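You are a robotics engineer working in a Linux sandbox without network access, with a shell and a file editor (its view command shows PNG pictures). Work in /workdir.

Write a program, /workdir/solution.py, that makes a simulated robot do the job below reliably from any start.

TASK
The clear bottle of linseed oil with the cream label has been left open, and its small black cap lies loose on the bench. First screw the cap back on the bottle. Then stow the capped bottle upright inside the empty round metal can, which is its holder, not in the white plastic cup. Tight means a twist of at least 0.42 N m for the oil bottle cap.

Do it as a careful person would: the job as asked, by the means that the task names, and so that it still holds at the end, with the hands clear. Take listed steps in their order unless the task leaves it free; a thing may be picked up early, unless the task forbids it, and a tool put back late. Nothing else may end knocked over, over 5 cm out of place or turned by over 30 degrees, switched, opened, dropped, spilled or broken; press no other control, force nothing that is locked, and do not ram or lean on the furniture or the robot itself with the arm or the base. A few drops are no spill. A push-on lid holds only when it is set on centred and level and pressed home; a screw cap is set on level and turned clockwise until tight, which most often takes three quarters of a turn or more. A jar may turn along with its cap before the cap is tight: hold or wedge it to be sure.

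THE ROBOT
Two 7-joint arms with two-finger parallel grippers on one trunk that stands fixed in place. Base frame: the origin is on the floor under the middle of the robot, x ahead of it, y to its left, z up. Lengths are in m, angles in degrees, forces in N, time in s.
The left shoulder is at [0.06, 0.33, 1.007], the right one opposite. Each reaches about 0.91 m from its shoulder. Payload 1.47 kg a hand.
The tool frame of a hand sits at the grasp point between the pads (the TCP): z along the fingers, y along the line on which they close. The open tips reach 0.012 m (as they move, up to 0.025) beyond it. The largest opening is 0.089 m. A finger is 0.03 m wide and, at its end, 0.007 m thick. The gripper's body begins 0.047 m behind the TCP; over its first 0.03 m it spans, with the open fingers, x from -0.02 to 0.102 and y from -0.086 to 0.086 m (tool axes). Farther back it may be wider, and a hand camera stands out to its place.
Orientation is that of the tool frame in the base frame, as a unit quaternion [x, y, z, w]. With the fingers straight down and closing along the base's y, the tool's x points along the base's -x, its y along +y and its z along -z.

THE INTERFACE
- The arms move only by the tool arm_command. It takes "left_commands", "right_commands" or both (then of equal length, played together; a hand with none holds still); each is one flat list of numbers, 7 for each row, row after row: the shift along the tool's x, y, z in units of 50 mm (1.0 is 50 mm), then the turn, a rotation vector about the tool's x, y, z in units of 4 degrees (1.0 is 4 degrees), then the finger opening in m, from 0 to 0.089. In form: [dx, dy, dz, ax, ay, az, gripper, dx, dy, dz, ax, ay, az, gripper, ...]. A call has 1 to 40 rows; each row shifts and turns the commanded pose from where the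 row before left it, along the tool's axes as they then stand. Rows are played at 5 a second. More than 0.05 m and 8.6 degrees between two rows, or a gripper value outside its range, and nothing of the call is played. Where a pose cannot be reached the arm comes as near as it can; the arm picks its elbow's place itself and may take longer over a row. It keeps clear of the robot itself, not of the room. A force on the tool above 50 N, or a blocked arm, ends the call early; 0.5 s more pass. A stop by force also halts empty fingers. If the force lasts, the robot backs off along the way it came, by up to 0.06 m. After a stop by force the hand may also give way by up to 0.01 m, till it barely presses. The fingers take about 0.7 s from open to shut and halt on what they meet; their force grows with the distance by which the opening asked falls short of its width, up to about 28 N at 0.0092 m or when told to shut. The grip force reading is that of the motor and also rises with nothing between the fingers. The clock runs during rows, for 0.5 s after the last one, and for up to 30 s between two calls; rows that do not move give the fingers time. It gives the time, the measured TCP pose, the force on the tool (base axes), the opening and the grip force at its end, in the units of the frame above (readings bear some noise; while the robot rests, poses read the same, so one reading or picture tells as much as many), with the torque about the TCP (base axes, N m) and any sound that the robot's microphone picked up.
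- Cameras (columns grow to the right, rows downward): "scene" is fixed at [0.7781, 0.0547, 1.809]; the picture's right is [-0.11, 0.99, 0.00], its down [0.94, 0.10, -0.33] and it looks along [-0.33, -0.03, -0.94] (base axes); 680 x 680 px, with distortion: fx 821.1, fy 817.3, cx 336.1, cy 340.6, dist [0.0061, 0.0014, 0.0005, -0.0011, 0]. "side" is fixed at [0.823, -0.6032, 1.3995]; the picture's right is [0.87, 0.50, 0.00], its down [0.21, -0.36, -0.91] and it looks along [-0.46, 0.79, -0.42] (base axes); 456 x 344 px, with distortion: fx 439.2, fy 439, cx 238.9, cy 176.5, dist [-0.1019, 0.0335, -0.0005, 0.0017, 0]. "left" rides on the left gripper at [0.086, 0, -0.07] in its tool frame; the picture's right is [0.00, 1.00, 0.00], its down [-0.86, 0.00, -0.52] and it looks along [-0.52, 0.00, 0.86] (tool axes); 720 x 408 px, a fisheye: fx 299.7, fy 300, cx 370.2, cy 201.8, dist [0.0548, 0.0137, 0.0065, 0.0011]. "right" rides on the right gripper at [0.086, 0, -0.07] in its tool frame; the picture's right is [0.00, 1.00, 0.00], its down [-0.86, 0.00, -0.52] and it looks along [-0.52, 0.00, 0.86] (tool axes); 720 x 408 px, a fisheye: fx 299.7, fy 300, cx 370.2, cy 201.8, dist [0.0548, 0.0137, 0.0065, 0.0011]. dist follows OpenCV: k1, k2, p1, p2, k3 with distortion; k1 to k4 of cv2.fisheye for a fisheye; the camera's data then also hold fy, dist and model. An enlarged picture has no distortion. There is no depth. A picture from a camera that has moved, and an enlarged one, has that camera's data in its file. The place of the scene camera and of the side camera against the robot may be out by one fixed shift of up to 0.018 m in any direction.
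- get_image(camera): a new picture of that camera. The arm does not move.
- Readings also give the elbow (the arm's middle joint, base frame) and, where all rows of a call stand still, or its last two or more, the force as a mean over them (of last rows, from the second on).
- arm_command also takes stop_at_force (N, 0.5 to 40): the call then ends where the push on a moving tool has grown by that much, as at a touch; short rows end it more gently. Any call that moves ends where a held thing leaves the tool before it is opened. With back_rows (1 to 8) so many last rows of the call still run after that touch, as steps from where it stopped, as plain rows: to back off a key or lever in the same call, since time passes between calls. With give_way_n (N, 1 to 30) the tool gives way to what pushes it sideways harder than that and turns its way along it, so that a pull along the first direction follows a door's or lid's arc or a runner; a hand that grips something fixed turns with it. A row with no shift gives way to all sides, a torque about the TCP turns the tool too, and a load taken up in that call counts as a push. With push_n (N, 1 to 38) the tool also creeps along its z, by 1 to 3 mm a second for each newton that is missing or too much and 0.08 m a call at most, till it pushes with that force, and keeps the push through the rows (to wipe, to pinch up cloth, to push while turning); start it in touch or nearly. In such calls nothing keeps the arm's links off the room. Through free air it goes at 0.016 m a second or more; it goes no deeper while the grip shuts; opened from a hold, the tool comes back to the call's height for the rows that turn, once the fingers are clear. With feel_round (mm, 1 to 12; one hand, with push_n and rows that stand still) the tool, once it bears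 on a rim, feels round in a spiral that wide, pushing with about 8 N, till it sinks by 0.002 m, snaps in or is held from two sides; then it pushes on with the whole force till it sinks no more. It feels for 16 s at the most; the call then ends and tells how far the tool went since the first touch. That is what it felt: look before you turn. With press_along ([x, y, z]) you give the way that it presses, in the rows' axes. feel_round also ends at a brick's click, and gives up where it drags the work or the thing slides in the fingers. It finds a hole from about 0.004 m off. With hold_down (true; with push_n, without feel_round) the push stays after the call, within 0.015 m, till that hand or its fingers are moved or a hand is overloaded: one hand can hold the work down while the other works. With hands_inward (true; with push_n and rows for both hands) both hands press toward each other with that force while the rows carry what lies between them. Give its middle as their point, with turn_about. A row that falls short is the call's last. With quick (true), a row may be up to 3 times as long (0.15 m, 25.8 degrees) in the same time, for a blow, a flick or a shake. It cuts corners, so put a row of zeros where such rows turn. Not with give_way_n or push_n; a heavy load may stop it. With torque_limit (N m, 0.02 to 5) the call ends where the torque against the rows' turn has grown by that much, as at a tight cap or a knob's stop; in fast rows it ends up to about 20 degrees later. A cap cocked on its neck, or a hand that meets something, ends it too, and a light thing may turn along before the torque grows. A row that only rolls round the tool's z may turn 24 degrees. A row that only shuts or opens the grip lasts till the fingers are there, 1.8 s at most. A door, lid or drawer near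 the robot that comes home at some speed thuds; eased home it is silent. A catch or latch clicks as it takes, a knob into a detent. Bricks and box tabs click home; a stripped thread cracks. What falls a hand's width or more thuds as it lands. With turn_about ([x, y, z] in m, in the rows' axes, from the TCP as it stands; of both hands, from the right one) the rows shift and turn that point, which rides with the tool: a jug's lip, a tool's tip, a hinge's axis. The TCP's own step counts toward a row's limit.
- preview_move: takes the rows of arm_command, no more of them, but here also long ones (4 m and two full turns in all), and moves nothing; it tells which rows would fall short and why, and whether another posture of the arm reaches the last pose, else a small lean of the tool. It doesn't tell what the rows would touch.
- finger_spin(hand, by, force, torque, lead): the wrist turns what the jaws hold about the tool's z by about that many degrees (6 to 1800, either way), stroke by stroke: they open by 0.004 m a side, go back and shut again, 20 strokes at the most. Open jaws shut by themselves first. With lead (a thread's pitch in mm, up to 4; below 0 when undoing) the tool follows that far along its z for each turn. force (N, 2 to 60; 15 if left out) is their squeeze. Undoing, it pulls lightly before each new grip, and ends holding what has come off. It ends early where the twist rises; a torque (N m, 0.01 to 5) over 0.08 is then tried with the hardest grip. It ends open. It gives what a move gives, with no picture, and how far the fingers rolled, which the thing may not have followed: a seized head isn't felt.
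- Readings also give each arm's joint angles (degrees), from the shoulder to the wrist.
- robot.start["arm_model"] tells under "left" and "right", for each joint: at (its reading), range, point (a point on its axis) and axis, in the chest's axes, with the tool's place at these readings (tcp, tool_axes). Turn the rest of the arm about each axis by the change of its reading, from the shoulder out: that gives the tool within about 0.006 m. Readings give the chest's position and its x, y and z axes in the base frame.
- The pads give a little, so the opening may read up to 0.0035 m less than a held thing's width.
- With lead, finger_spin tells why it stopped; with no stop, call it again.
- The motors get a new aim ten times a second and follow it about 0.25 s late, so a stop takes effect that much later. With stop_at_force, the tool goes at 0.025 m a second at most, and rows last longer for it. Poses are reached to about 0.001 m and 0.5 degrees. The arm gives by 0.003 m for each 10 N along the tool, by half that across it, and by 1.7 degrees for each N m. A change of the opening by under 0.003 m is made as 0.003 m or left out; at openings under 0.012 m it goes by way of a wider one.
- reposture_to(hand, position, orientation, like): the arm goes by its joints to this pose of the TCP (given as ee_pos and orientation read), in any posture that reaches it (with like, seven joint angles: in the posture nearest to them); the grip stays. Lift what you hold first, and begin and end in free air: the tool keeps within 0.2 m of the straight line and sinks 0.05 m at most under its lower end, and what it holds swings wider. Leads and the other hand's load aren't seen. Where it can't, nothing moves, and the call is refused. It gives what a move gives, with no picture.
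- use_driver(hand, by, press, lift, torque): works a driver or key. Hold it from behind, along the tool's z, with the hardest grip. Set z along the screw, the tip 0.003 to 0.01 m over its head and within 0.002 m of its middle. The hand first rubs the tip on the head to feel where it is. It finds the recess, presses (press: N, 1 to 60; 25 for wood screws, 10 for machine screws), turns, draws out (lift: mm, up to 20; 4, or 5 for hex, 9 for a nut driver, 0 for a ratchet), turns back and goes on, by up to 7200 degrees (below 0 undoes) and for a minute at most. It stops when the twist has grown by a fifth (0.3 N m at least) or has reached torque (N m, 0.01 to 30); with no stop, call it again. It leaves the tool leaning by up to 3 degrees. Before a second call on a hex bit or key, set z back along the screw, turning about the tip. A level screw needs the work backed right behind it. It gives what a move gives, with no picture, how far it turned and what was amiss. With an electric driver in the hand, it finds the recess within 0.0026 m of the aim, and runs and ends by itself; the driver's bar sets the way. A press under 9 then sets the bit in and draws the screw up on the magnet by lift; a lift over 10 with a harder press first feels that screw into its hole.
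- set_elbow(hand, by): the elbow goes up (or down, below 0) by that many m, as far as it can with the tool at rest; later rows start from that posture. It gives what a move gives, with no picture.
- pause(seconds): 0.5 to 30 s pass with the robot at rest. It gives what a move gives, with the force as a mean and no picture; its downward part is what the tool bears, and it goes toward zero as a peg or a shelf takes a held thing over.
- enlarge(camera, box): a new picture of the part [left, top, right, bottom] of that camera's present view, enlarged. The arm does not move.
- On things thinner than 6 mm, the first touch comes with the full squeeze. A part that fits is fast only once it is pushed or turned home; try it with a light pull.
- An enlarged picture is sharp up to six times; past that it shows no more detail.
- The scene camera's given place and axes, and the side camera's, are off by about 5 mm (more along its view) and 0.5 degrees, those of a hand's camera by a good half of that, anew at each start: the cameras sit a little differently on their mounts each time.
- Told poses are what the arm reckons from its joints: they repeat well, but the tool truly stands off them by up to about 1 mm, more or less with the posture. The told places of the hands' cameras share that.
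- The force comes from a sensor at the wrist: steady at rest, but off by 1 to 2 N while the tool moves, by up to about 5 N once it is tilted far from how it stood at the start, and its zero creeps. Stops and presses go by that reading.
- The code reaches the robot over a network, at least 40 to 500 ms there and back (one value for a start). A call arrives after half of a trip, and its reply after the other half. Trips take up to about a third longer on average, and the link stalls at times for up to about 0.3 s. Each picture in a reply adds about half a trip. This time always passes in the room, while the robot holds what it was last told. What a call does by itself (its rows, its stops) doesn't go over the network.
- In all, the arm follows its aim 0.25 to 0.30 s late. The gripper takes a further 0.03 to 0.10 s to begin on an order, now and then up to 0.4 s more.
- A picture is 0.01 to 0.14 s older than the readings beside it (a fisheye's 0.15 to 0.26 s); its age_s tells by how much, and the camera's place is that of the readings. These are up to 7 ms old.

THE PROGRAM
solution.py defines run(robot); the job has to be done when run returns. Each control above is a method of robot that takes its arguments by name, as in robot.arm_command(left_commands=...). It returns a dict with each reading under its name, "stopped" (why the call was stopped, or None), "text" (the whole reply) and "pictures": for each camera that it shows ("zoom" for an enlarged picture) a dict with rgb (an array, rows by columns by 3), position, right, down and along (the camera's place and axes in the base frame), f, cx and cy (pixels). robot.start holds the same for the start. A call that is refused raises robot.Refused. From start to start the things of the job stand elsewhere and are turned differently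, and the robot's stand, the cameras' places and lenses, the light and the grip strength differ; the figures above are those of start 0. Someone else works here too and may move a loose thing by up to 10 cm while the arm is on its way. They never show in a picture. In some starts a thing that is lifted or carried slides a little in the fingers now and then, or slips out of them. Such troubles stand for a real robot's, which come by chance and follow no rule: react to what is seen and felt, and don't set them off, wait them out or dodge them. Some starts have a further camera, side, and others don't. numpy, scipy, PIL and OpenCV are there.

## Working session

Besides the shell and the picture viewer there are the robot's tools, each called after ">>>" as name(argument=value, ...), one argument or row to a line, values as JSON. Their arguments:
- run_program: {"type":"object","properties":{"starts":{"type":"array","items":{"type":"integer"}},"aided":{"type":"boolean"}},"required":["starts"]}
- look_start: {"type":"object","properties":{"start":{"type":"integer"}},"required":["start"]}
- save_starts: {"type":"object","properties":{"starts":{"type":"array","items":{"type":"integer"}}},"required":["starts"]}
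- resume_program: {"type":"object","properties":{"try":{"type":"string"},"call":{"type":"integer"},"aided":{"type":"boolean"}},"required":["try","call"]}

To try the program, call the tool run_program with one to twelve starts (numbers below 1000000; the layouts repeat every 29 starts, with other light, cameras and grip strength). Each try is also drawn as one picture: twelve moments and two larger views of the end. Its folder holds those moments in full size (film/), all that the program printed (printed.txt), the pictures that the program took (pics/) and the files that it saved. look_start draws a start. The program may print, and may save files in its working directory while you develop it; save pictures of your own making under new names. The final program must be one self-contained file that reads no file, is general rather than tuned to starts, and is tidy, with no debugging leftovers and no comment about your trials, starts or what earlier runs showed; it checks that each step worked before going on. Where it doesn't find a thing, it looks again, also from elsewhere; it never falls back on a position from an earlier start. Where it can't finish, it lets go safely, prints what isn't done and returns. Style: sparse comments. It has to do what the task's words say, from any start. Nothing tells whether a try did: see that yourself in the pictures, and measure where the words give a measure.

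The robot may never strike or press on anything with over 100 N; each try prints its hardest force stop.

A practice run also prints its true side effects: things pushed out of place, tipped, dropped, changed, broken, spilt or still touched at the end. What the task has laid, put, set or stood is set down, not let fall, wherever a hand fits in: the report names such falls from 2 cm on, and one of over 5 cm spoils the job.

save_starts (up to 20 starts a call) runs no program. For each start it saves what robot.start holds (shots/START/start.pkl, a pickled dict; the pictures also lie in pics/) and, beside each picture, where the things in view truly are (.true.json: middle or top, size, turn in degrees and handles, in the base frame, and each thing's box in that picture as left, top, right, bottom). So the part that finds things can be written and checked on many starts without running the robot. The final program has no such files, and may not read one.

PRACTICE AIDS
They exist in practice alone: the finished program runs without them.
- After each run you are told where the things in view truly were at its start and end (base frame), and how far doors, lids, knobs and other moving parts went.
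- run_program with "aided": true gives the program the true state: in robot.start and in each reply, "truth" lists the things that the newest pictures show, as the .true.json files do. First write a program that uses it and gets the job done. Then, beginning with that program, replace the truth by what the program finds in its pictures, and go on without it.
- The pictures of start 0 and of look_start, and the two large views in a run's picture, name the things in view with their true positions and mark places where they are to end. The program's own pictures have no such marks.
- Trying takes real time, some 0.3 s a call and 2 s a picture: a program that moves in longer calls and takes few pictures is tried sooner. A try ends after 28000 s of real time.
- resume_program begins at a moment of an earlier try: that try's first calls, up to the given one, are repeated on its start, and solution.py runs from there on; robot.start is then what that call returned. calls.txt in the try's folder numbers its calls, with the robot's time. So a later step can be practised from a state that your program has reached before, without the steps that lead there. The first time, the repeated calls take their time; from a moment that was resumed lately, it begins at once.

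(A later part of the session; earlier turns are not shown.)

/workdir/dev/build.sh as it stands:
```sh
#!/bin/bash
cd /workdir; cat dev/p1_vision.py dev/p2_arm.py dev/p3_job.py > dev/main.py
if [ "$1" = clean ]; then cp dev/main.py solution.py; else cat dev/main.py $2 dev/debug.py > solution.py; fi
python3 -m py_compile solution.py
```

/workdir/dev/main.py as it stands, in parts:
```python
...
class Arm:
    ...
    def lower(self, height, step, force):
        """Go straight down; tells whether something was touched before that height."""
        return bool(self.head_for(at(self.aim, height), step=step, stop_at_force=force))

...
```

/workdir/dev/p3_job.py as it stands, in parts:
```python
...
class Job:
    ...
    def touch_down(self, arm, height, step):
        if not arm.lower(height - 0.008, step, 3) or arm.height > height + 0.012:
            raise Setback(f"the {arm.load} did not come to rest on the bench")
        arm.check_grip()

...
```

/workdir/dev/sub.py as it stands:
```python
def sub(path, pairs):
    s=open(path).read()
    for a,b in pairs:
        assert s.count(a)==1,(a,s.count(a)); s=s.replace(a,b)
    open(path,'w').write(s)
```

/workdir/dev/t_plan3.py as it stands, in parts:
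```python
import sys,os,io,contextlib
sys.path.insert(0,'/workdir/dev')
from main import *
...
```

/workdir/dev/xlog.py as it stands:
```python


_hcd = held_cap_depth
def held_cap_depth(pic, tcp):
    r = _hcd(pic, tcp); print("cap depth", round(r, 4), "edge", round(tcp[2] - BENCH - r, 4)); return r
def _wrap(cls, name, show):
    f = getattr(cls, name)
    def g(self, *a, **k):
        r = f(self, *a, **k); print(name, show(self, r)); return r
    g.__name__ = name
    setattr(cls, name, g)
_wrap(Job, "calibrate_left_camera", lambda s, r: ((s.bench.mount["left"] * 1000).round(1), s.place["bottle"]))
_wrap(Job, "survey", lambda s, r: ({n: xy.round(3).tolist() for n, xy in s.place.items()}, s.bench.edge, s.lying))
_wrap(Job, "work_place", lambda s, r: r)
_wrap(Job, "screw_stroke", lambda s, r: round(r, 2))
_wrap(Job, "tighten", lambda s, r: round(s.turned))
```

```bash
cd /workdir; grep -vE 'enlarge|^ +find|rest<|look<' runs/043_start236/log.txt | sed -E 's/<(g|stow|survey)//g; s/; the commanded pose[^#]*//' | cut -c1-250 | head -75
```

```text
12 travel<look_down<find_fallen<locate  t694.1 l [0.8765,0.284,1.1562] F[0.3,-0.1,0.0] w0.0887 g0.0 q[2,42,2,49,-2,38,1] 
18 park<find_fallen<locate  t701.1 l [0.4197,0.3303,1.2101] F[1.0,-0.2,0.0] w0.0887 g0.1 q[-1,-53,0,138,4,50,-6] 
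19 park<find_fallen<locate  t702.2 l [0.4195,0.3299,1.2105] F[0.5,-0.3,0.4] w0.0887 g0.1 q[-3,-53,2,138,3,50,-2] 
20 travel<look_down<find_fallen<locate  t706.1 r [0.8201,-0.1886,1.156] F[0.0,0.2,0.0] w0.0887 g0.0 q[5,28,8,72,-7,30,4]  #cap[0.812,-0.18,0.91]^90 #cup[0.68,-0.05,0.918]^0
24 park<find_fallen<locate  t711.8 r [0.4201,-0.3307,1.2102] F[-0.3,-0.1,0.1] w0.0887 g0.2 q[-2,-52,-2,138,11,51,-18] 
25 park<find_fallen<locate  t713.1 r [0.4203,-0.3307,1.2107] F[-0.3,0.4,-0.1] w0.0887 g0.0 q[-9,-53,5,138,9,50,-7] 
>> survey ({'can': [0.524, -0.245], 'cup': [0.685, -0.045], 'bottle': [0.747, -0.169]}, np.float64(0.48000000000000015), {'bottle': np.float64(-2.9999999999999987)})
26 travel<pick_lying<stand_bottle_up  t716.9 r [0.694,-0.1812,1.1156] F[-0.3,0.1,0.2] w0.0887 g0.1 q[2,36,26,48,-19,90,24] 
27 move<travel<pick_lying<stand_bottle_up  t719.1 r [0.7378,-0.1706,0.9881] F[-0.2,0.1,-0.1] w0.0887 g0.1 q[1,42,24,58,-20,73,25] 
28 move<pick_lying<stand_bottle_up  t723.3 r [0.7389,-0.171,0.9112] F[-0.2,0.1,0.4] w0.0887 g0.0 q[-1,44,25,69,-23,62,28] 
29 set_grip<clasp<pick_lying<stand_bottle_up  t725.6 r [0.7392,-0.1716,0.9103] F[-0.2,0.1,0.3] w0.0647 g0.1 q[-2,44,25,69,-23,62,28]  #bottle[0.732,-0.173,0.909]^90 #cap[0.812,-0.177,0.908]^90
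30 set_grip<clasp<pick_lying<stand_bottle_up  t727.7 r [0.7388,-0.1712,0.9103] F[0.2,0.5,0.4] w0.0577 g28.2 q[-1,44,25,69,-23,62,28]  #bottle[0.732,-0.171,0.909]^90 #cap[0.812,-0.175,0.908]^90
31 move<carry<stand_bottle_up  t731.0 r [0.7394,-0.1713,1.0201] F[0.2,0.2,-3.2] w0.0577 g28.9 q[2,44,24,50,-21,79,24]  #bottle[0.732,-0.171,1.014]^83 #cap[0.811,-0.175,1.024]^83
32 move<carry<stand_bottle_up  t733.5 r [0.6764,-0.2645,1.02] F[-0.2,0.5,-1.9] w0.0577 g28.3 q[-21,24,33,84,-12,67,-5]  #bottle[0.669,-0.267,1.014]^83 #cap[0.744,-0.242,1.024]^83
33 move<carry<stand_bottle_up  t736.1 r [0.6137,-0.3579,1.0205] F[0.0,0.2,-2.0] w0.0577 g27.7 q[-38,11,35,99,1,65,-43]  #bottle[0.608,-0.363,1.015]^83 #cap[0.668,-0.312,1.025]^83
34 lower<touch_down<carry<stand_bottle_up  t742.1 r [0.6137,-0.3585,0.9252] F[-0.3,0.1,-1.3] w0.0577 g27.6 q[-36,16,33,110,-2,50,-43] stopped in row 26 (right hand): the force on the tool changed by as much as was asked#bottle[0.608,-0.363,0.92]^83 #
>> Setback: the bottle did not come to rest on the bench
36 lower<clear_hand  t744.8 r [0.6138,-0.3583,0.9252] F[0.3,0.1,-1.5] w0.0577 g27.4 q[-36,16,33,109,-2,50,-43] stopped in row 3 (right hand): the force on the tool changed by as much as was asked
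37 set_grip<let_go<withdraw<park<clear_hand  t746.5 r [0.6139,-0.3583,0.9252] F[0.1,0.2,0.1] w0.0887 g0.2 q[-36,16,33,109,-2,50,-43]  #bottle[0.603,-0.352,0.91]^90 #cap[0.663,-0.301,0.91]^90
38 move<withdraw<park<clear_hand  t749.0 r [0.6127,-0.3588,1.1147] F[-0.1,0.0,-0.1] w0.0887 g0.1 q[-34,11,33,83,1,80,-42] 
39 park<clear_hand  t751.1 r [0.4181,-0.3303,1.2083] F[0.3,-0.2,-0.5] w0.0887 g0.1 q[-39,-27,22,102,19,97,-55] 
40 park<clear_hand  t753.8 r [0.4183,-0.3307,1.209] F[0.0,0.0,0.2] w0.0887 g0.0 q[-46,-61,22,136,43,64,-33] 
41 untwist<park<clear_hand  t755.9 r [0.4203,-0.3305,1.2096] F[-0.2,-0.1,-0.1] w0.0887 g0.0 q[0,-53,0,138,0,50,0] 
53 travel<look_down<find_fallen<locate  t767.4 l [0.8769,0.2835,1.1539] F[1.0,0.5,0.2] w0.0887 g0.2 q[1,42,5,49,-6,39,3] 
59 park<find_fallen<locate  t774.3 l [0.4198,0.33,1.2093] F[0.6,-0.1,-0.2] w0.0887 g0.0 q[-3,-53,1,138,6,50,-8] 
60 park<find_fallen<locate  t776.2 l [0.4202,0.3296,1.2101] F[0.5,-0.2,0.1] w0.0887 g0.0 q[-5,-53,3,138,6,50,-4] 
61 travel<look_down<find_fallen<locate  t778.8 r [0.6599,-0.3183,1.1553] F[-0.1,-0.1,-0.1] w0.0887 g0.1 q[0,-7,1,118,0,19,0] 
65 park<find_fallen<locate  t783.6 r [0.4192,-0.3294,1.2101] F[-0.2,0.1,-0.1] w0.0887 g0.1 q[0,-54,0,139,0,49,-1] 
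>> survey ({'can': [0.524, -0.245], 'cup': [0.685, -0.045], 'bottle': [0.616, -0.336]}, np.float64(0.48000000000000015), {'bottle': np.float64(39.00000000000001)})
66 travel<pick_lying<stand_bottle_up  t786.0 r [0.5691,-0.3718,1.1148] F[0.1,0.3,0.0] w0.0887 g0.0 q[19,-5,-29,103,13,69,-52] 
67 move<travel<pick_lying<stand_bottle_up  t788.1 r [0.569,-0.3738,0.9885] F[-0.1,0.1,0.2] w0.0887 g0.0 q[18,-2,-28,120,18,50,-60] 
68 move<pick_lying<stand_bottle_up  t792.2 r [0.5692,-0.3734,0.91] F[0.1,0.1,0.1] w0.0887 g0.1 q[18,4,-27,127,27,39,-68] 
69 set_grip<clasp<pick_lying<stand_bottle_up  t793.7 r [0.5693,-0.3735,0.9101] F[0.0,0.5,0.1] w0.0647 g0.1 q[18,4,-27,127,27,39,-68]  #bottle[0.601,-0.35,0.91]^90 #cap[0.662,-0.299,0.91]^90
70 set_grip<clasp<pick_lying<stand_bottle_up  t795.7 r [0.5693,-0.3736,0.9102] F[-0.2,0.2,0.1] w0.0577 g27.7 q[18,4,-27,127,27,39,-68]  #bottle[0.6,-0.349,0.909]^90 #cap[0.661,-0.298,0.909]^90
71 move<carry<stand_bottle_up  t799.5 r [0.5686,-0.3738,1.0205] F[0.1,0.2,-0.1] w0.0165 g2.9 q[17,-4,-27,117,16,54,-57] stopped in row 12 (right hand): the held thing left the tool#bottle[0.534,-0.385,0.91]^89 #cap[0.596,-0.335,0.91]^89
>> Setback: stopped in row 12 (right hand): the held thing left the tool
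73 set_grip<let_go<withdraw<park<clear_hand  t802.8 r [0.5686,-0.3738,1.0204] F[-0.2,0.1,0.0] w0.0887 g0.1 q[17,-4,-27,117,16,54,-57] 
74 move<withdraw<park<clear_hand  t804.4 r [0.5682,-0.3734,1.1148] F[0.1,0.4,-0.3] w0.0887 g0.1 q[16,-5,-26,103,13,69,-53] 
75 park<clear_hand  t806.4 r [0.4194,-0.33,1.2096] F[-0.1,-0.1,-0.2] w0.0887 g0.0 q[15,-32,-15,110,4,85,-38] 
76 park<clear_hand  t808.7 r [0.4196,-0.33,1.2093] F[-0.2,0.0,-0.2] w0.0887 g0.1 q[-3,-54,2,139,3,50,-2] 
87 travel<look_down<find_fallen<locate  t819.5 l [0.8765,0.2834,1.1559] F[0.6,-0.4,0.2] w0.0887 g0.1 q[-1,42,8,49,-8,39,3] 
93 park<find_fallen<locate  t827.0 l [0.4208,0.3301,1.2103] F[0.2,-0.1,0.3] w0.0887 g0.1 q[-7,-53,3,138,10,51,-11] 
94 park<find_fallen<locate  t828.3 l [0.4209,0.3301,1.2101] F[0.1,-0.5,0.3] w0.0887 g0.1 q[-9,-53,5,138,9,50,-7] 
95 travel<look_down<find_fallen<locate  t830.2 r [0.5872,-0.3567,1.1552] F[-0.3,0.0,0.1] w0.0887 g0.1 q[-5,-22,2,131,2,20,-1] 
100 park<find_fallen<locate  t835.0 r [0.4196,-0.3301,1.2094] F[0.1,0.3,-0.1] w0.0887 g0.0 q[-4,-54,4,139,2,50,2] 
>> survey ({'can': [0.524, -0.245], 'cup': [0.685, -0.045], 'bottle': [0.548, -0.37]}, np.float64(0.48000000000000015), {'bottle': np.float64(39.00000000000001)})
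101 travel<pick_lying<stand_bottle_up  t837.7 r [0.5323,-0.3828,1.1158] F[-0.2,0.3,0.6] w0.0887 g0.1 q[9,0,-15,92,0,88,-46] 
102 move<travel<pick_lying<stand_bottle_up  t839.8 r [0.5319,-0.3829,0.9891] F[0.0,0.3,0.1] w0.0887 g0.0 q[8,0,-15,113,0,67,-45] 
103 move<pick_lying<stand_bottle_up  t843.9 r [0.5323,-0.3824,0.9108] F[0.0,0.1,0.2] w0.0887 g0.1 q[8,5,-14,121,1,54,-46] 
104 set_grip<clasp<pick_lying<stand_bottle_up  t845.6 r [0.5324,-0.3824,0.9111] F[0.1,0.2,0.1] w0.0647 g0.1 q[8,5,-14,121,1,54,-46]  #bottle[0.534,-0.386,0.909]^90 #cap[0.596,-0.335,0.909]^90
105 set_grip<clasp<pick_lying<stand_bottle_up  t847.6 r [0.5327,-0.3831,0.9118] F[-1.3,-0.1,4.2] w0.0577 g27.8 q[8,5,-14,121,1,54,-46]  #bottle[0.533,-0.383,0.909]^90 #cap[0.594,-0.333,0.909]^90
106 move<carry<stand_bottle_up  t851.0 r [0.5321,-0.3829,1.0213] F[0.0,0.0,-1.9] w0.0577 g28.1 q[8,-1,-14,109,0,72,-45]  #bottle[0.532,-0.384,1.015]^87 #cap[0.594,-0.333,1.018]^87
107 move<carry<stand_bottle_up  t852.5 r [0.5684,-0.3934,1.0209] F[-0.1,0.0,-2.1] w0.0577 g28.0 q[6,7,-14,100,2,73,-48]  #bottle[0.568,-0.394,1.014]^87 #cap[0.629,-0.343,1.018]^87
108 move<carry<stand_bottle_up  t854.0 r [0.6043,-0.4031,1.0209] F[0.0,0.0,-1.9] w0.0577 g28.1 q[5,14,-14,90,4,76,-50]  #bottle[0.604,-0.404,1.014]^87 #cap[0.665,-0.352,1.018]^87
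109 lower<touch_down<carry<stand_bottle_up  t860.5 r [0.6042,-0.4033,0.9196] F[-0.3,0.2,-1.6] w0.0577 g28.0 q[4,18,-14,102,5,60,-51] stopped in row 28 (right hand): the force on the tool changed by as much as was asked#bottle[0.604,-0.404,0.913]^88 #
110 set_grip<let_go<tip_up<stand_bottle_up  t862.2 r [0.6042,-0.4034,0.9197] F[-0.1,0.5,0.3] w0.0887 g0.1 q[4,18,-14,102,5,60,-51]  #bottle[0.606,-0.405,0.91]^90 #cap[0.667,-0.353,0.91]^90
111 move<tip_up<stand_bottle_up  t864.2 r [0.6196,-0.39,0.9182] F[-0.3,0.3,-0.2] w0.0887 g0.1 q[11,43,-15,66,-9,95,-41] 
112 move<tip_up<stand_bottle_up  t865.7 r [0.6198,-0.3902,0.9112] F[-0.1,0.3,0.1] w0.0887 g0.0 q[11,43,-15,66,-9,94,-41] 
113 set_grip<clasp<tip_up<stand_bottle_up  t867.5 r [0.6199,-0.3903,0.9115] F[0.0,0.4,0.1] w0.0647 g0.1 q[11,43,-15,66,-9,94,-41] 
114 set_grip<clasp<tip_up<stand_bottle_up  t869.0 r [0.6199,-0.3903,0.9115] F[-0.2,0.3,0.0] w0.0577 g27.9 q[11,43,-15,66,-9,94,-41]  #bottle[0.605,-0.403,0.909]^90 #cap[0.666,-0.352,0.909]^90
115 move<tip_up<stand_bottle_up  t870.5 r [0.6198,-0.3893,0.9361] F[-0.1,0.3,-2.1] w0.0577 g27.8 q[10,33,-14,77,-6,86,-42]  #bottle[0.605,-0.402,0.93]^81 #cap[0.665,-0.351,0.943]^81
116 move<tip_up<stand_bottle_up  t872.1 r [0.6193,-0.3904,0.9647] F[-0.4,0.2,-2.0] w0.0577 g27.9 q[4,18,-12,95,4,68,-49]  #bottle[0.607,-0.401,0.953]^60 #cap[0.66,-0.356,0.992]^60
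117 move<tip_up<stand_bottle_up  t874.0 r [0.6199,-0.3897,0.9889] F[-0.4,0.0,-2.1] w0.0577 g28.1 q[-3,5,-10,114,34,47,-74]  #bottle[0.614,-0.395,0.97]^31 #cap[0.645,-0.368,1.039]^31
118 move<tip_up<stand_bottle_up  t876.0 r [0.6197,-0.3905,0.9866] F[-0.2,0.0,-1.7] w0.0577 g27.7 q[-10,4,-11,124,82,50,-118]  #bottle[0.622,-0.389,0.966]^1 #cap[0.622,-0.388,1.046]^1
119 lower<touch_down<tip_up<stand_bottle_up  t878.0 r [0.6199,-0.3901,0.9844] F[0.2,-0.4,0.1] w0.0577 g27.9 q[-10,5,-11,124,82,50,-118] stopped in row 6 (right hand): the force on the tool changed by as much as was asked#bottle[0.622,-0.389,0.964]^1 
120 set_grip<let_go<tip_up<stand_bottle_up  t879.7 r [0.6199,-0.3899,0.9844] F[0.0,0.1,0.1] w0.0887 g0.1 q[-10,5,-11,125,82,50,-118]  #bottle[0.621,-0.39,0.964]^0 #cap[0.621,-0.39,1.044]^0
121 move<withdraw<park<stand_bottle_up  t881.4 r [0.5868,-0.4177,1.0093] F[-0.5,0.2,0.1] w0.0887 g0.1 q[-13,-1,-13,127,76,54,-115] 
122 move<withdraw<park<stand_bottle_up  t883.3 r [0.5865,-0.4176,1.1151] F[-0.3,0.2,0.3] w0.0887 g0.1 q[-13,-8,-13,120,65,58,-99] 
123 park<stand_bottle_up  t885.4 r [0.4192,-0.3295,1.21] F[0.1,0.0,-0.2] w0.0887 g0.0 q[-19,-42,-2,128,39,73,-65] 
124 park<stand_bottle_up  t887.5 r [0.4207,-0.3302,1.2095] F[-0.2,0.1,-0.3] w0.0887 g0.1 q[-37,-58,19,136,35,59,-27] 
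125 untwist<park<stand_bottle_up  t889.3 r [0.4206,-0.33,1.2101] F[-0.1,0.0,0.0] w0.0887 g0.1 q[0,-53,0,138,0,50,0] 
127 travel  t892.8 r [0.4813,-0.2807,1.1297] F[-0.2,0.1,0.2] w0.0887 g0.0 q[37,-48,-35,146,12,30,-47] 
129 travel<reach_bottle<pick_bottle  t895.5 r [0.5653,-0.384,1.1299] F[-0.2,0.1,0.0] w0.0887 g0.0 q[-6,-25,0,142,2,8,-2] 
132 move<reach_bottle<pick_bottle  t898.4 r [0.5741,-0.3799,1.0137] F[-0.3,0.2,0.6] w0.0887 g0.1 q[-6,-8,2,155,3,-31,-2] 
134 move<reach_bottle<pick_bottle  t900.9 r [0.6198,-0.3853,0.9904] F[0.0,0.0,0.0] w0.0887 g0.0 q[-6,4,1,147,2,-34,-2] 
```

```bash
cd /workdir; python3 - <<'E'
import sys; sys.path.insert(0,'/workdir/dev')
from sub import sub
sub('dev/p3_job.py',[
('''        if not arm.lower(height - 0.008, step, 3) or arm.height > height + 0.012:
''','''        sag = 0.025 if "bottle" in self.lying else 0.012
        if not arm.lower(height - 0.008, step, 3) or arm.height > height + sag:
'''),
])
E
dev/build.sh dbg dev/xlog.py
```

```text
(no output)
```

>>> run_program(
  starts=[319,320,321,322,323,324,325,326,327,328,335,336],
  aided=true,
)

```text
start 319: the program ran to its end; ended at 247 s after 137 calls; force stops 0; side effects: none; picture: runs/044_start319/film.png
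truly, at the start (base frame, m): linseed oil bottle middle [0.692, 0.105, 0.964], turned -152.0 degrees; quench can middle [0.532, -0.164, 0.925], turned 55.0 degrees; oil bottle cap middle [0.6, 0.25, 0.888], turned 180.0 degrees
truly, at the end (base frame, m): linseed oil bottle middle [0.534, -0.163, 0.968], turned 100.0 degrees; quench can middle [0.532, -0.164, 0.925], turned 55.0 degrees; oil bottle cap middle [0.534, -0.163, 1.048], turned 174.0 degrees; cordless drill middle [0.772, -0.446, 0.991], turned -120.0 degrees; vice jaw middle [0.483, 0.67, 0.95], slid to -0.0 (shut 0.0, open 0.08); vice screw bar middle [0.408, 0.67, 0.926], turned to 0.0 degrees (shut 0.0, open 200.0)
truly, parts that move: vice jaw slides from 0 (shut) to 80 (open) mm: -0 at the start, -0 to -0 on the way, -0 at the end; vice screw bar turns from 0 (shut) to 200 (open) degrees: 0 at the start, 0 to 0 on the way, 0 at the end; left side bench drawer slides from 0 (shut) to 385 (open) mm: 0 at the start, 0 to 0 on the way, 0 at the end; right side bench drawer slides from 0 (shut) to 385 (open) mm: 0 at the start, 0 to 0 on the way, 0 at the end
Done: the cap is tight and the bottle stands in the can.

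start 320: the program ran to its end; ended at 255 s after 143 calls; force stops 0; side effects: none; picture: runs/044_start320/film.png
truly, at the start (base frame, m): linseed oil bottle middle [0.793, 0.023, 0.964], turned -132.0 degrees; quench can middle [0.561, -0.036, 0.925], turned -119.0 degrees; oil bottle cap middle [0.6, 0.15, 0.888], turned 180.0 degrees; mixing cup middle [0.68, -0.1, 0.918], turned 180.0 degrees
truly, at the end (base frame, m): linseed oil bottle middle [0.561, -0.034, 0.968], turned -155.0 degrees; quench can middle [0.561, -0.036, 0.925], turned -119.0 degrees; vice jaw middle [0.483, 0.57, 0.95], slid to -0.0 (shut 0.0, open 0.08); oil bottle cap middle [0.561, -0.034, 1.048], turned -153.0 degrees; vice screw bar middle [0.408, 0.57, 0.926], turned to 0.0 degrees (shut 0.0, open 200.0)
truly, parts that move: vice jaw slides from 0 (shut) to 80 (open) mm: -0 at the start, -0 to -0 on the way, -0 at the end; vice screw bar turns from 0 (shut) to 200 (open) degrees: 0 at the start, 0 to 0 on the way, 0 at the end; left side bench drawer slides from 0 (shut) to 385 (open) mm: 0 at the start, 0 to 0 on the way, 0 at the end
Setback: the bottle did not come to rest on the bench
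Done: the cap is tight and the bottle stands in the can.

start 321: the program ran to its end; ended at 175 s after 111 calls; force stops 0; side effects: none; picture: runs/044_start321/film.png
truly, at the start (base frame, m): linseed oil bottle middle [0.72, 0.071, 0.964], turned -157.0 degrees; quench can middle [0.493, -0.062, 0.925], turned 32.0 degrees; oil bottle cap middle [0.55, 0.2, 0.888], turned 180.0 degrees
truly, at the end (base frame, m): linseed oil bottle middle [0.494, -0.063, 0.968], turned 131.0 degrees; quench can middle [0.493, -0.062, 0.925], turned 32.0 degrees; oil bottle cap middle [0.494, -0.063, 1.048], turned -83.0 degrees; vice jaw middle [0.433, 0.62, 0.95], slid to -0.0 (shut 0.0, open 0.08); cordless drill middle [0.722, -0.496, 0.991], turned -120.0 degrees; vice screw bar middle [0.358, 0.62, 0.926], turned to 0.0 degrees (shut 0.0, open 200.0)
truly, parts that move: vice jaw slides from 0 (shut) to 80 (open) mm: -0 at the start, -0 to -0 on the way, -0 at the end; vice screw bar turns from 0 (shut) to 200 (open) degrees: 0 at the start, 0 to 0 on the way, 0 at the end; left side bench drawer slides from 0 (shut) to 385 (open) mm: 0 at the start, 0 to 0 on the way, 0 at the end; right side bench drawer slides from 0 (shut) to 385 (open) mm: 0 at the start, 0 to 0 on the way, 0 at the end
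Done: the cap is tight and the bottle stands in the can.

start 322: the program ran to its end; ended at 196 s after 130 calls; force stops 0; side effects: none; picture: runs/044_start322/film.png
truly, at the start (base frame, m): linseed oil bottle middle [0.774, 0.171, 0.964], turned -15.0 degrees; quench can middle [0.651, -0.257, 0.925], turned -21.0 degrees; oil bottle cap middle [0.55, 0.2, 0.888], turned 180.0 degrees; mixing cup middle [0.63, -0.05, 0.918], turned 180.0 degrees
truly, at the end (base frame, m): linseed oil bottle middle [0.652, -0.255, 0.968], turned -66.0 degrees; quench can middle [0.651, -0.257, 0.925], turned -21.0 degrees; oil bottle cap middle [0.652, -0.255, 1.048], turned -73.0 degrees; vice jaw middle [0.433, 0.62, 0.95], slid to -0.0 (shut 0.0, open 0.08); cordless drill middle [0.722, -0.496, 0.991], turned -120.0 degrees; vice screw bar middle [0.358, 0.62, 0.926], turned to 0.0 degrees (shut 0.0, open 200.0)
truly, parts that move: vice jaw slides from 0 (shut) to 80 (open) mm: -0 at the start, -0 to -0 on the way, -0 at the end; vice screw bar turns from 0 (shut) to 200 (open) degrees: 0 at the start, 0 to 0 on the way, 0 at the end
Done: the cap is tight and the bottle stands in the can.

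start 323: the program ran to its end; ended at 340 s after 242 calls; force stops 2, the hardest at 74 N; side effects: none; picture: runs/044_start323/film.png
truly, at the start (base frame, m): linseed oil bottle middle [0.776, 0.147, 0.964], turned 5.0 degrees; quench can middle [0.522, -0.245, 0.925], turned 112.0 degrees; vice screw bar middle [0.408, 0.62, 0.926], turned to 0.0 degrees (shut 0.0, open 200.0); vice jaw middle [0.483, 0.62, 0.95], slid to -0.0 (shut 0.0, open 0.08)
truly, at the end (base frame, m): linseed oil bottle middle [0.521, -0.248, 0.968], turned -123.0 degrees; quench can middle [0.522, -0.245, 0.925], turned 112.0 degrees; oil bottle cap middle [0.521, -0.248, 1.048], turned -158.0 degrees; vice jaw middle [0.483, 0.62, 0.95], slid to -0.0 (shut 0.0, open 0.08); vice screw bar middle [0.408, 0.62, 0.926], turned to 0.0 degrees (shut 0.0, open 200.0); cordless drill middle [0.772, -0.496, 0.991], turned -120.0 degrees
truly, parts that move: vice screw bar turns from 0 (shut) to 200 (open) degrees: 0 at the start, 0 to 0 on the way, 0 at the end; vice jaw slides from 0 (shut) to 80 (open) mm: -0 at the start, -0 to -0 on the way, -0 at the end; left side bench drawer slides from 0 (shut) to 385 (open) mm: 0 at the start, 0 to 0 on the way, 0 at the end
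Setback: the right hand fell short of its aim
Setback: the right hand fell short of its aim
Setback: stopped in row 19 (left hand): the force on the tool passed its limit at 74 N (the readings are from after the stop) (hand on the other arm); the commanded pose is now the measured one
Done: the cap is tight and the bottle stands in the can.

start 324: the program ran to its end; ended at 264 s after 170 calls; force stops 0; side effects: none; picture: runs/044_start324/film.png
truly, at the start (base frame, m): linseed oil bottle middle [0.677, 0.184, 0.964], turned 100.0 degrees; quench can middle [0.498, -0.286, 0.925], turned 28.0 degrees; oil bottle cap middle [0.55, 0.2, 0.888], turned 180.0 degrees; mixing cup middle [0.63, -0.05, 0.918], turned 180.0 degrees
truly, at the end (base frame, m): linseed oil bottle middle [0.497, -0.284, 0.968], turned -26.0 degrees; quench can middle [0.498, -0.286, 0.925], turned 28.0 degrees; oil bottle cap middle [0.497, -0.284, 1.048], turned -140.0 degrees; vice jaw middle [0.433, 0.62, 0.95], slid to -0.0 (shut 0.0, open 0.08); cordless drill middle [0.722, -0.496, 0.991], turned -120.0 degrees; vice screw bar middle [0.358, 0.62, 0.926], turned to 0.0 degrees (shut 0.0, open 200.0)
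truly, parts that move: vice jaw slides from 0 (shut) to 80 (open) mm: -0 at the start, -0 to -0 on the way, -0 at the end; vice screw bar turns from 0 (shut) to 200 (open) degrees: 0 at the start, 0 to 0 on the way, 0 at the end
Setback: stopped in row 6 (right hand): the held thing left the tool; the commanded pose is now the measured one
Done: the cap is tight and the bottle stands in the can.

start 325: the program ran to its end; ended at 205 s after 131 calls; force stops 0; side effects: none; picture: runs/044_start325/film.png
truly, at the start (base frame, m): linseed oil bottle middle [0.61, 0.112, 0.964], turned -13.0 degrees; quench can middle [0.512, -0.332, 0.925], turned 31.0 degrees
truly, at the end (base frame, m): linseed oil bottle middle [0.512, -0.333, 0.968], turned -130.0 degrees; quench can middle [0.512, -0.332, 0.925], turned 31.0 degrees; oil bottle cap middle [0.512, -0.333, 1.048], turned -153.0 degrees; vice jaw middle [0.433, 0.62, 0.95], slid to -0.0 (shut 0.0, open 0.08); cordless drill middle [0.722, -0.496, 0.991], turned -120.0 degrees; vice screw bar middle [0.358, 0.62, 0.926], turned to 0.0 degrees (shut 0.0, open 200.0)
truly, parts that move: vice jaw slides from 0 (shut) to 80 (open) mm: -0 at the start, -0 to -0 on the way, -0 at the end; vice screw bar turns from 0 (shut) to 200 (open) degrees: 0 at the start, 0 to 0 on the way, 0 at the end; left side bench drawer slides from 0 (shut) to 385 (open) mm: 0 at the start, 0 to 0 on the way, 0 at the end
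Done: the cap is tight and the bottle stands in the can.

start 326: the program ran to its end; ended at 218 s after 146 calls; force stops 0; side effects: none; picture: runs/044_start326/film.png
truly, at the start (base frame, m): linseed oil bottle middle [0.706, 0.043, 0.964], turned 126.0 degrees; quench can middle [0.757, -0.247, 0.925], turned -62.0 degrees; vice screw bar middle [0.358, 0.62, 0.926], turned to 0.0 degrees (shut 0.0, open 200.0); vice jaw middle [0.433, 0.62, 0.95], slid to -0.0 (shut 0.0, open 0.08); mixing cup middle [0.63, -0.05, 0.918], turned -180.0 degrees
truly, at the end (base frame, m): linseed oil bottle middle [0.757, -0.245, 0.968], turned 110.0 degrees; quench can middle [0.757, -0.247, 0.925], turned -62.0 degrees; oil bottle cap middle [0.757, -0.245, 1.048], turned -45.0 degrees; vice jaw middle [0.433, 0.62, 0.95], slid to -0.0 (shut 0.0, open 0.08); cordless drill middle [0.722, -0.496, 0.991], turned -120.0 degrees; vice screw bar middle [0.358, 0.62, 0.926], turned to 0.0 degrees (shut 0.0, open 200.0)
truly, parts that move: vice screw bar turns from 0 (shut) to 200 (open) degrees: 0 at the start, 0 to 0 on the way, 0 at the end; vice jaw slides from 0 (shut) to 80 (open) mm: -0 at the start, -0 to -0 on the way, -0 at the end
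Done: the cap is tight and the bottle stands in the can.

start 327: the program ran to its end; ended at 193 s after 140 calls; force stops 0; side effects: none; picture: runs/044_start327/film.png
truly, at the start (base frame, m): linseed oil bottle middle [0.723, 0.221, 0.964], turned -62.0 degrees; quench can middle [0.571, -0.312, 0.925], turned 84.0 degrees; vice jaw middle [0.433, 0.67, 0.95], slid to -0.0 (shut 0.0, open 0.08); vice screw bar middle [0.358, 0.67, 0.926], turned to 0.0 degrees (shut 0.0, open 200.0); mixing cup middle [0.63, 0.0, 0.918], turned 180.0 degrees
truly, at the end (base frame, m): linseed oil bottle middle [0.573, -0.311, 0.968], turned -158.0 degrees; quench can middle [0.571, -0.312, 0.925], turned 84.0 degrees; oil bottle cap middle [0.573, -0.311, 1.048], turned -112.0 degrees; cordless drill middle [0.722, -0.446, 0.991], turned -120.0 degrees; vice jaw middle [0.433, 0.67, 0.95], slid to -0.0 (shut 0.0, open 0.08); vice screw bar middle [0.358, 0.67, 0.926], turned to 0.0 degrees (shut 0.0, open 200.0)
truly, parts that move: vice jaw slides from 0 (shut) to 80 (open) mm: -0 at the start, -0 to -0 on the way, -0 at the end; vice screw bar turns from 0 (shut) to 200 (open) degrees: 0 at the start, 0 to 0 on the way, 0 at the end
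Done: the cap is tight and the bottle stands in the can.

start 328: the program ran to its end; ended at 203 s after 140 calls; force stops 0; side effects: none; picture: runs/044_start328/film.png
truly, at the start (base frame, m): linseed oil bottle middle [0.643, 0.055, 0.964], turned -134.0 degrees; quench can middle [0.641, -0.256, 0.925], turned -53.0 degrees
truly, at the end (base frame, m): linseed oil bottle middle [0.642, -0.254, 0.968], turned -162.0 degrees; quench can middle [0.641, -0.256, 0.925], turned -53.0 degrees; oil bottle cap middle [0.642, -0.254, 1.048], turned -87.0 degrees; vice jaw middle [0.433, 0.62, 0.95], slid to -0.0 (shut 0.0, open 0.08); cordless drill middle [0.722, -0.496, 0.991], turned -120.0 degrees; vice screw bar middle [0.358, 0.62, 0.926], turned to 0.0 degrees (shut 0.0, open 200.0)
truly, parts that move: vice jaw slides from 0 (shut) to 80 (open) mm: -0 at the start, -0 to -0 on the way, -0 at the end; vice screw bar turns from 0 (shut) to 200 (open) degrees: 0 at the start, 0 to 0 on the way, 0 at the end
Done: the cap is tight and the bottle stands in the can.

start 335: the program ran to its end; ended at 229 s after 156 calls; force stops 0; side effects: none; picture: runs/044_start335/film.png
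truly, at the start (base frame, m): linseed oil bottle middle [0.658, 0.164, 0.964], turned -171.0 degrees; quench can middle [0.57, -0.403, 0.925], turned -82.0 degrees; vice jaw middle [0.433, 0.62, 0.95], slid to -0.0 (shut 0.0, open 0.08); vice screw bar middle [0.358, 0.62, 0.926], turned to 0.0 degrees (shut 0.0, open 200.0); mixing cup middle [0.63, -0.05, 0.918], turned -180.0 degrees
truly, at the end (base frame, m): linseed oil bottle middle [0.494, -0.407, 0.968], turned 72.0 degrees; quench can middle [0.495, -0.406, 0.925], turned -83.0 degrees; oil bottle cap middle [0.494, -0.407, 1.048], turned -157.0 degrees; vice jaw middle [0.433, 0.62, 0.95], slid to -0.0 (shut 0.0, open 0.08); cordless drill middle [0.722, -0.496, 0.991], turned -120.0 degrees; vice screw bar middle [0.358, 0.62, 0.926], turned to 0.0 degrees (shut 0.0, open 200.0)
truly, parts that move: vice jaw slides from 0 (shut) to 80 (open) mm: -0 at the start, -0 to -0 on the way, -0 at the end; vice screw bar turns from 0 (shut) to 200 (open) degrees: 0 at the start, 0 to 0 on the way, 0 at the end; left side bench drawer slides from 0 (shut) to 385 (open) mm: 0 at the start, 0 to 0 on the way, 0 at the end
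Setback: the can has been moved
Done: the cap is tight and the bottle stands in the can.

start 336: the program ran to its end; ended at 187 s after 140 calls; force stops 0; side effects: none; picture: runs/044_start336/film.png
truly, at the start (base frame, m): linseed oil bottle middle [0.667, 0.095, 0.964], turned 178.0 degrees; quench can middle [0.825, -0.275, 0.925], turned -103.0 degrees; oil bottle cap middle [0.6, 0.2, 0.888], turned -180.0 degrees
truly, at the end (base frame, m): linseed oil bottle middle [0.826, -0.271, 0.968], turned 137.0 degrees; quench can middle [0.825, -0.275, 0.925], turned -103.0 degrees; vice jaw middle [0.483, 0.62, 0.95], slid to -0.0 (shut 0.0, open 0.08); vice screw bar middle [0.408, 0.62, 0.926], turned to 0.0 degrees (shut 0.0, open 200.0); oil bottle cap middle [0.826, -0.271, 1.048], turned -78.0 degrees; cordless drill middle [0.772, -0.496, 0.991], turned -120.0 degrees
truly, parts that move: vice jaw slides from 0 (shut) to 80 (open) mm: -0 at the start, -0 to -0 on the way, -0 at the end; vice screw bar turns from 0 (shut) to 200 (open) degrees: 0 at the start, 0 to 0 on the way, 0 at the end; left side bench drawer slides from 0 (shut) to 385 (open) mm: 0 at the start, 0 to 0 on the way, 0 at the end; right side bench drawer slides from 0 (shut) to 385 (open) mm: 0 at the start, 0 to 0 on the way, 0 at the end
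Done: the cap is tight and the bottle stands in the can.
```

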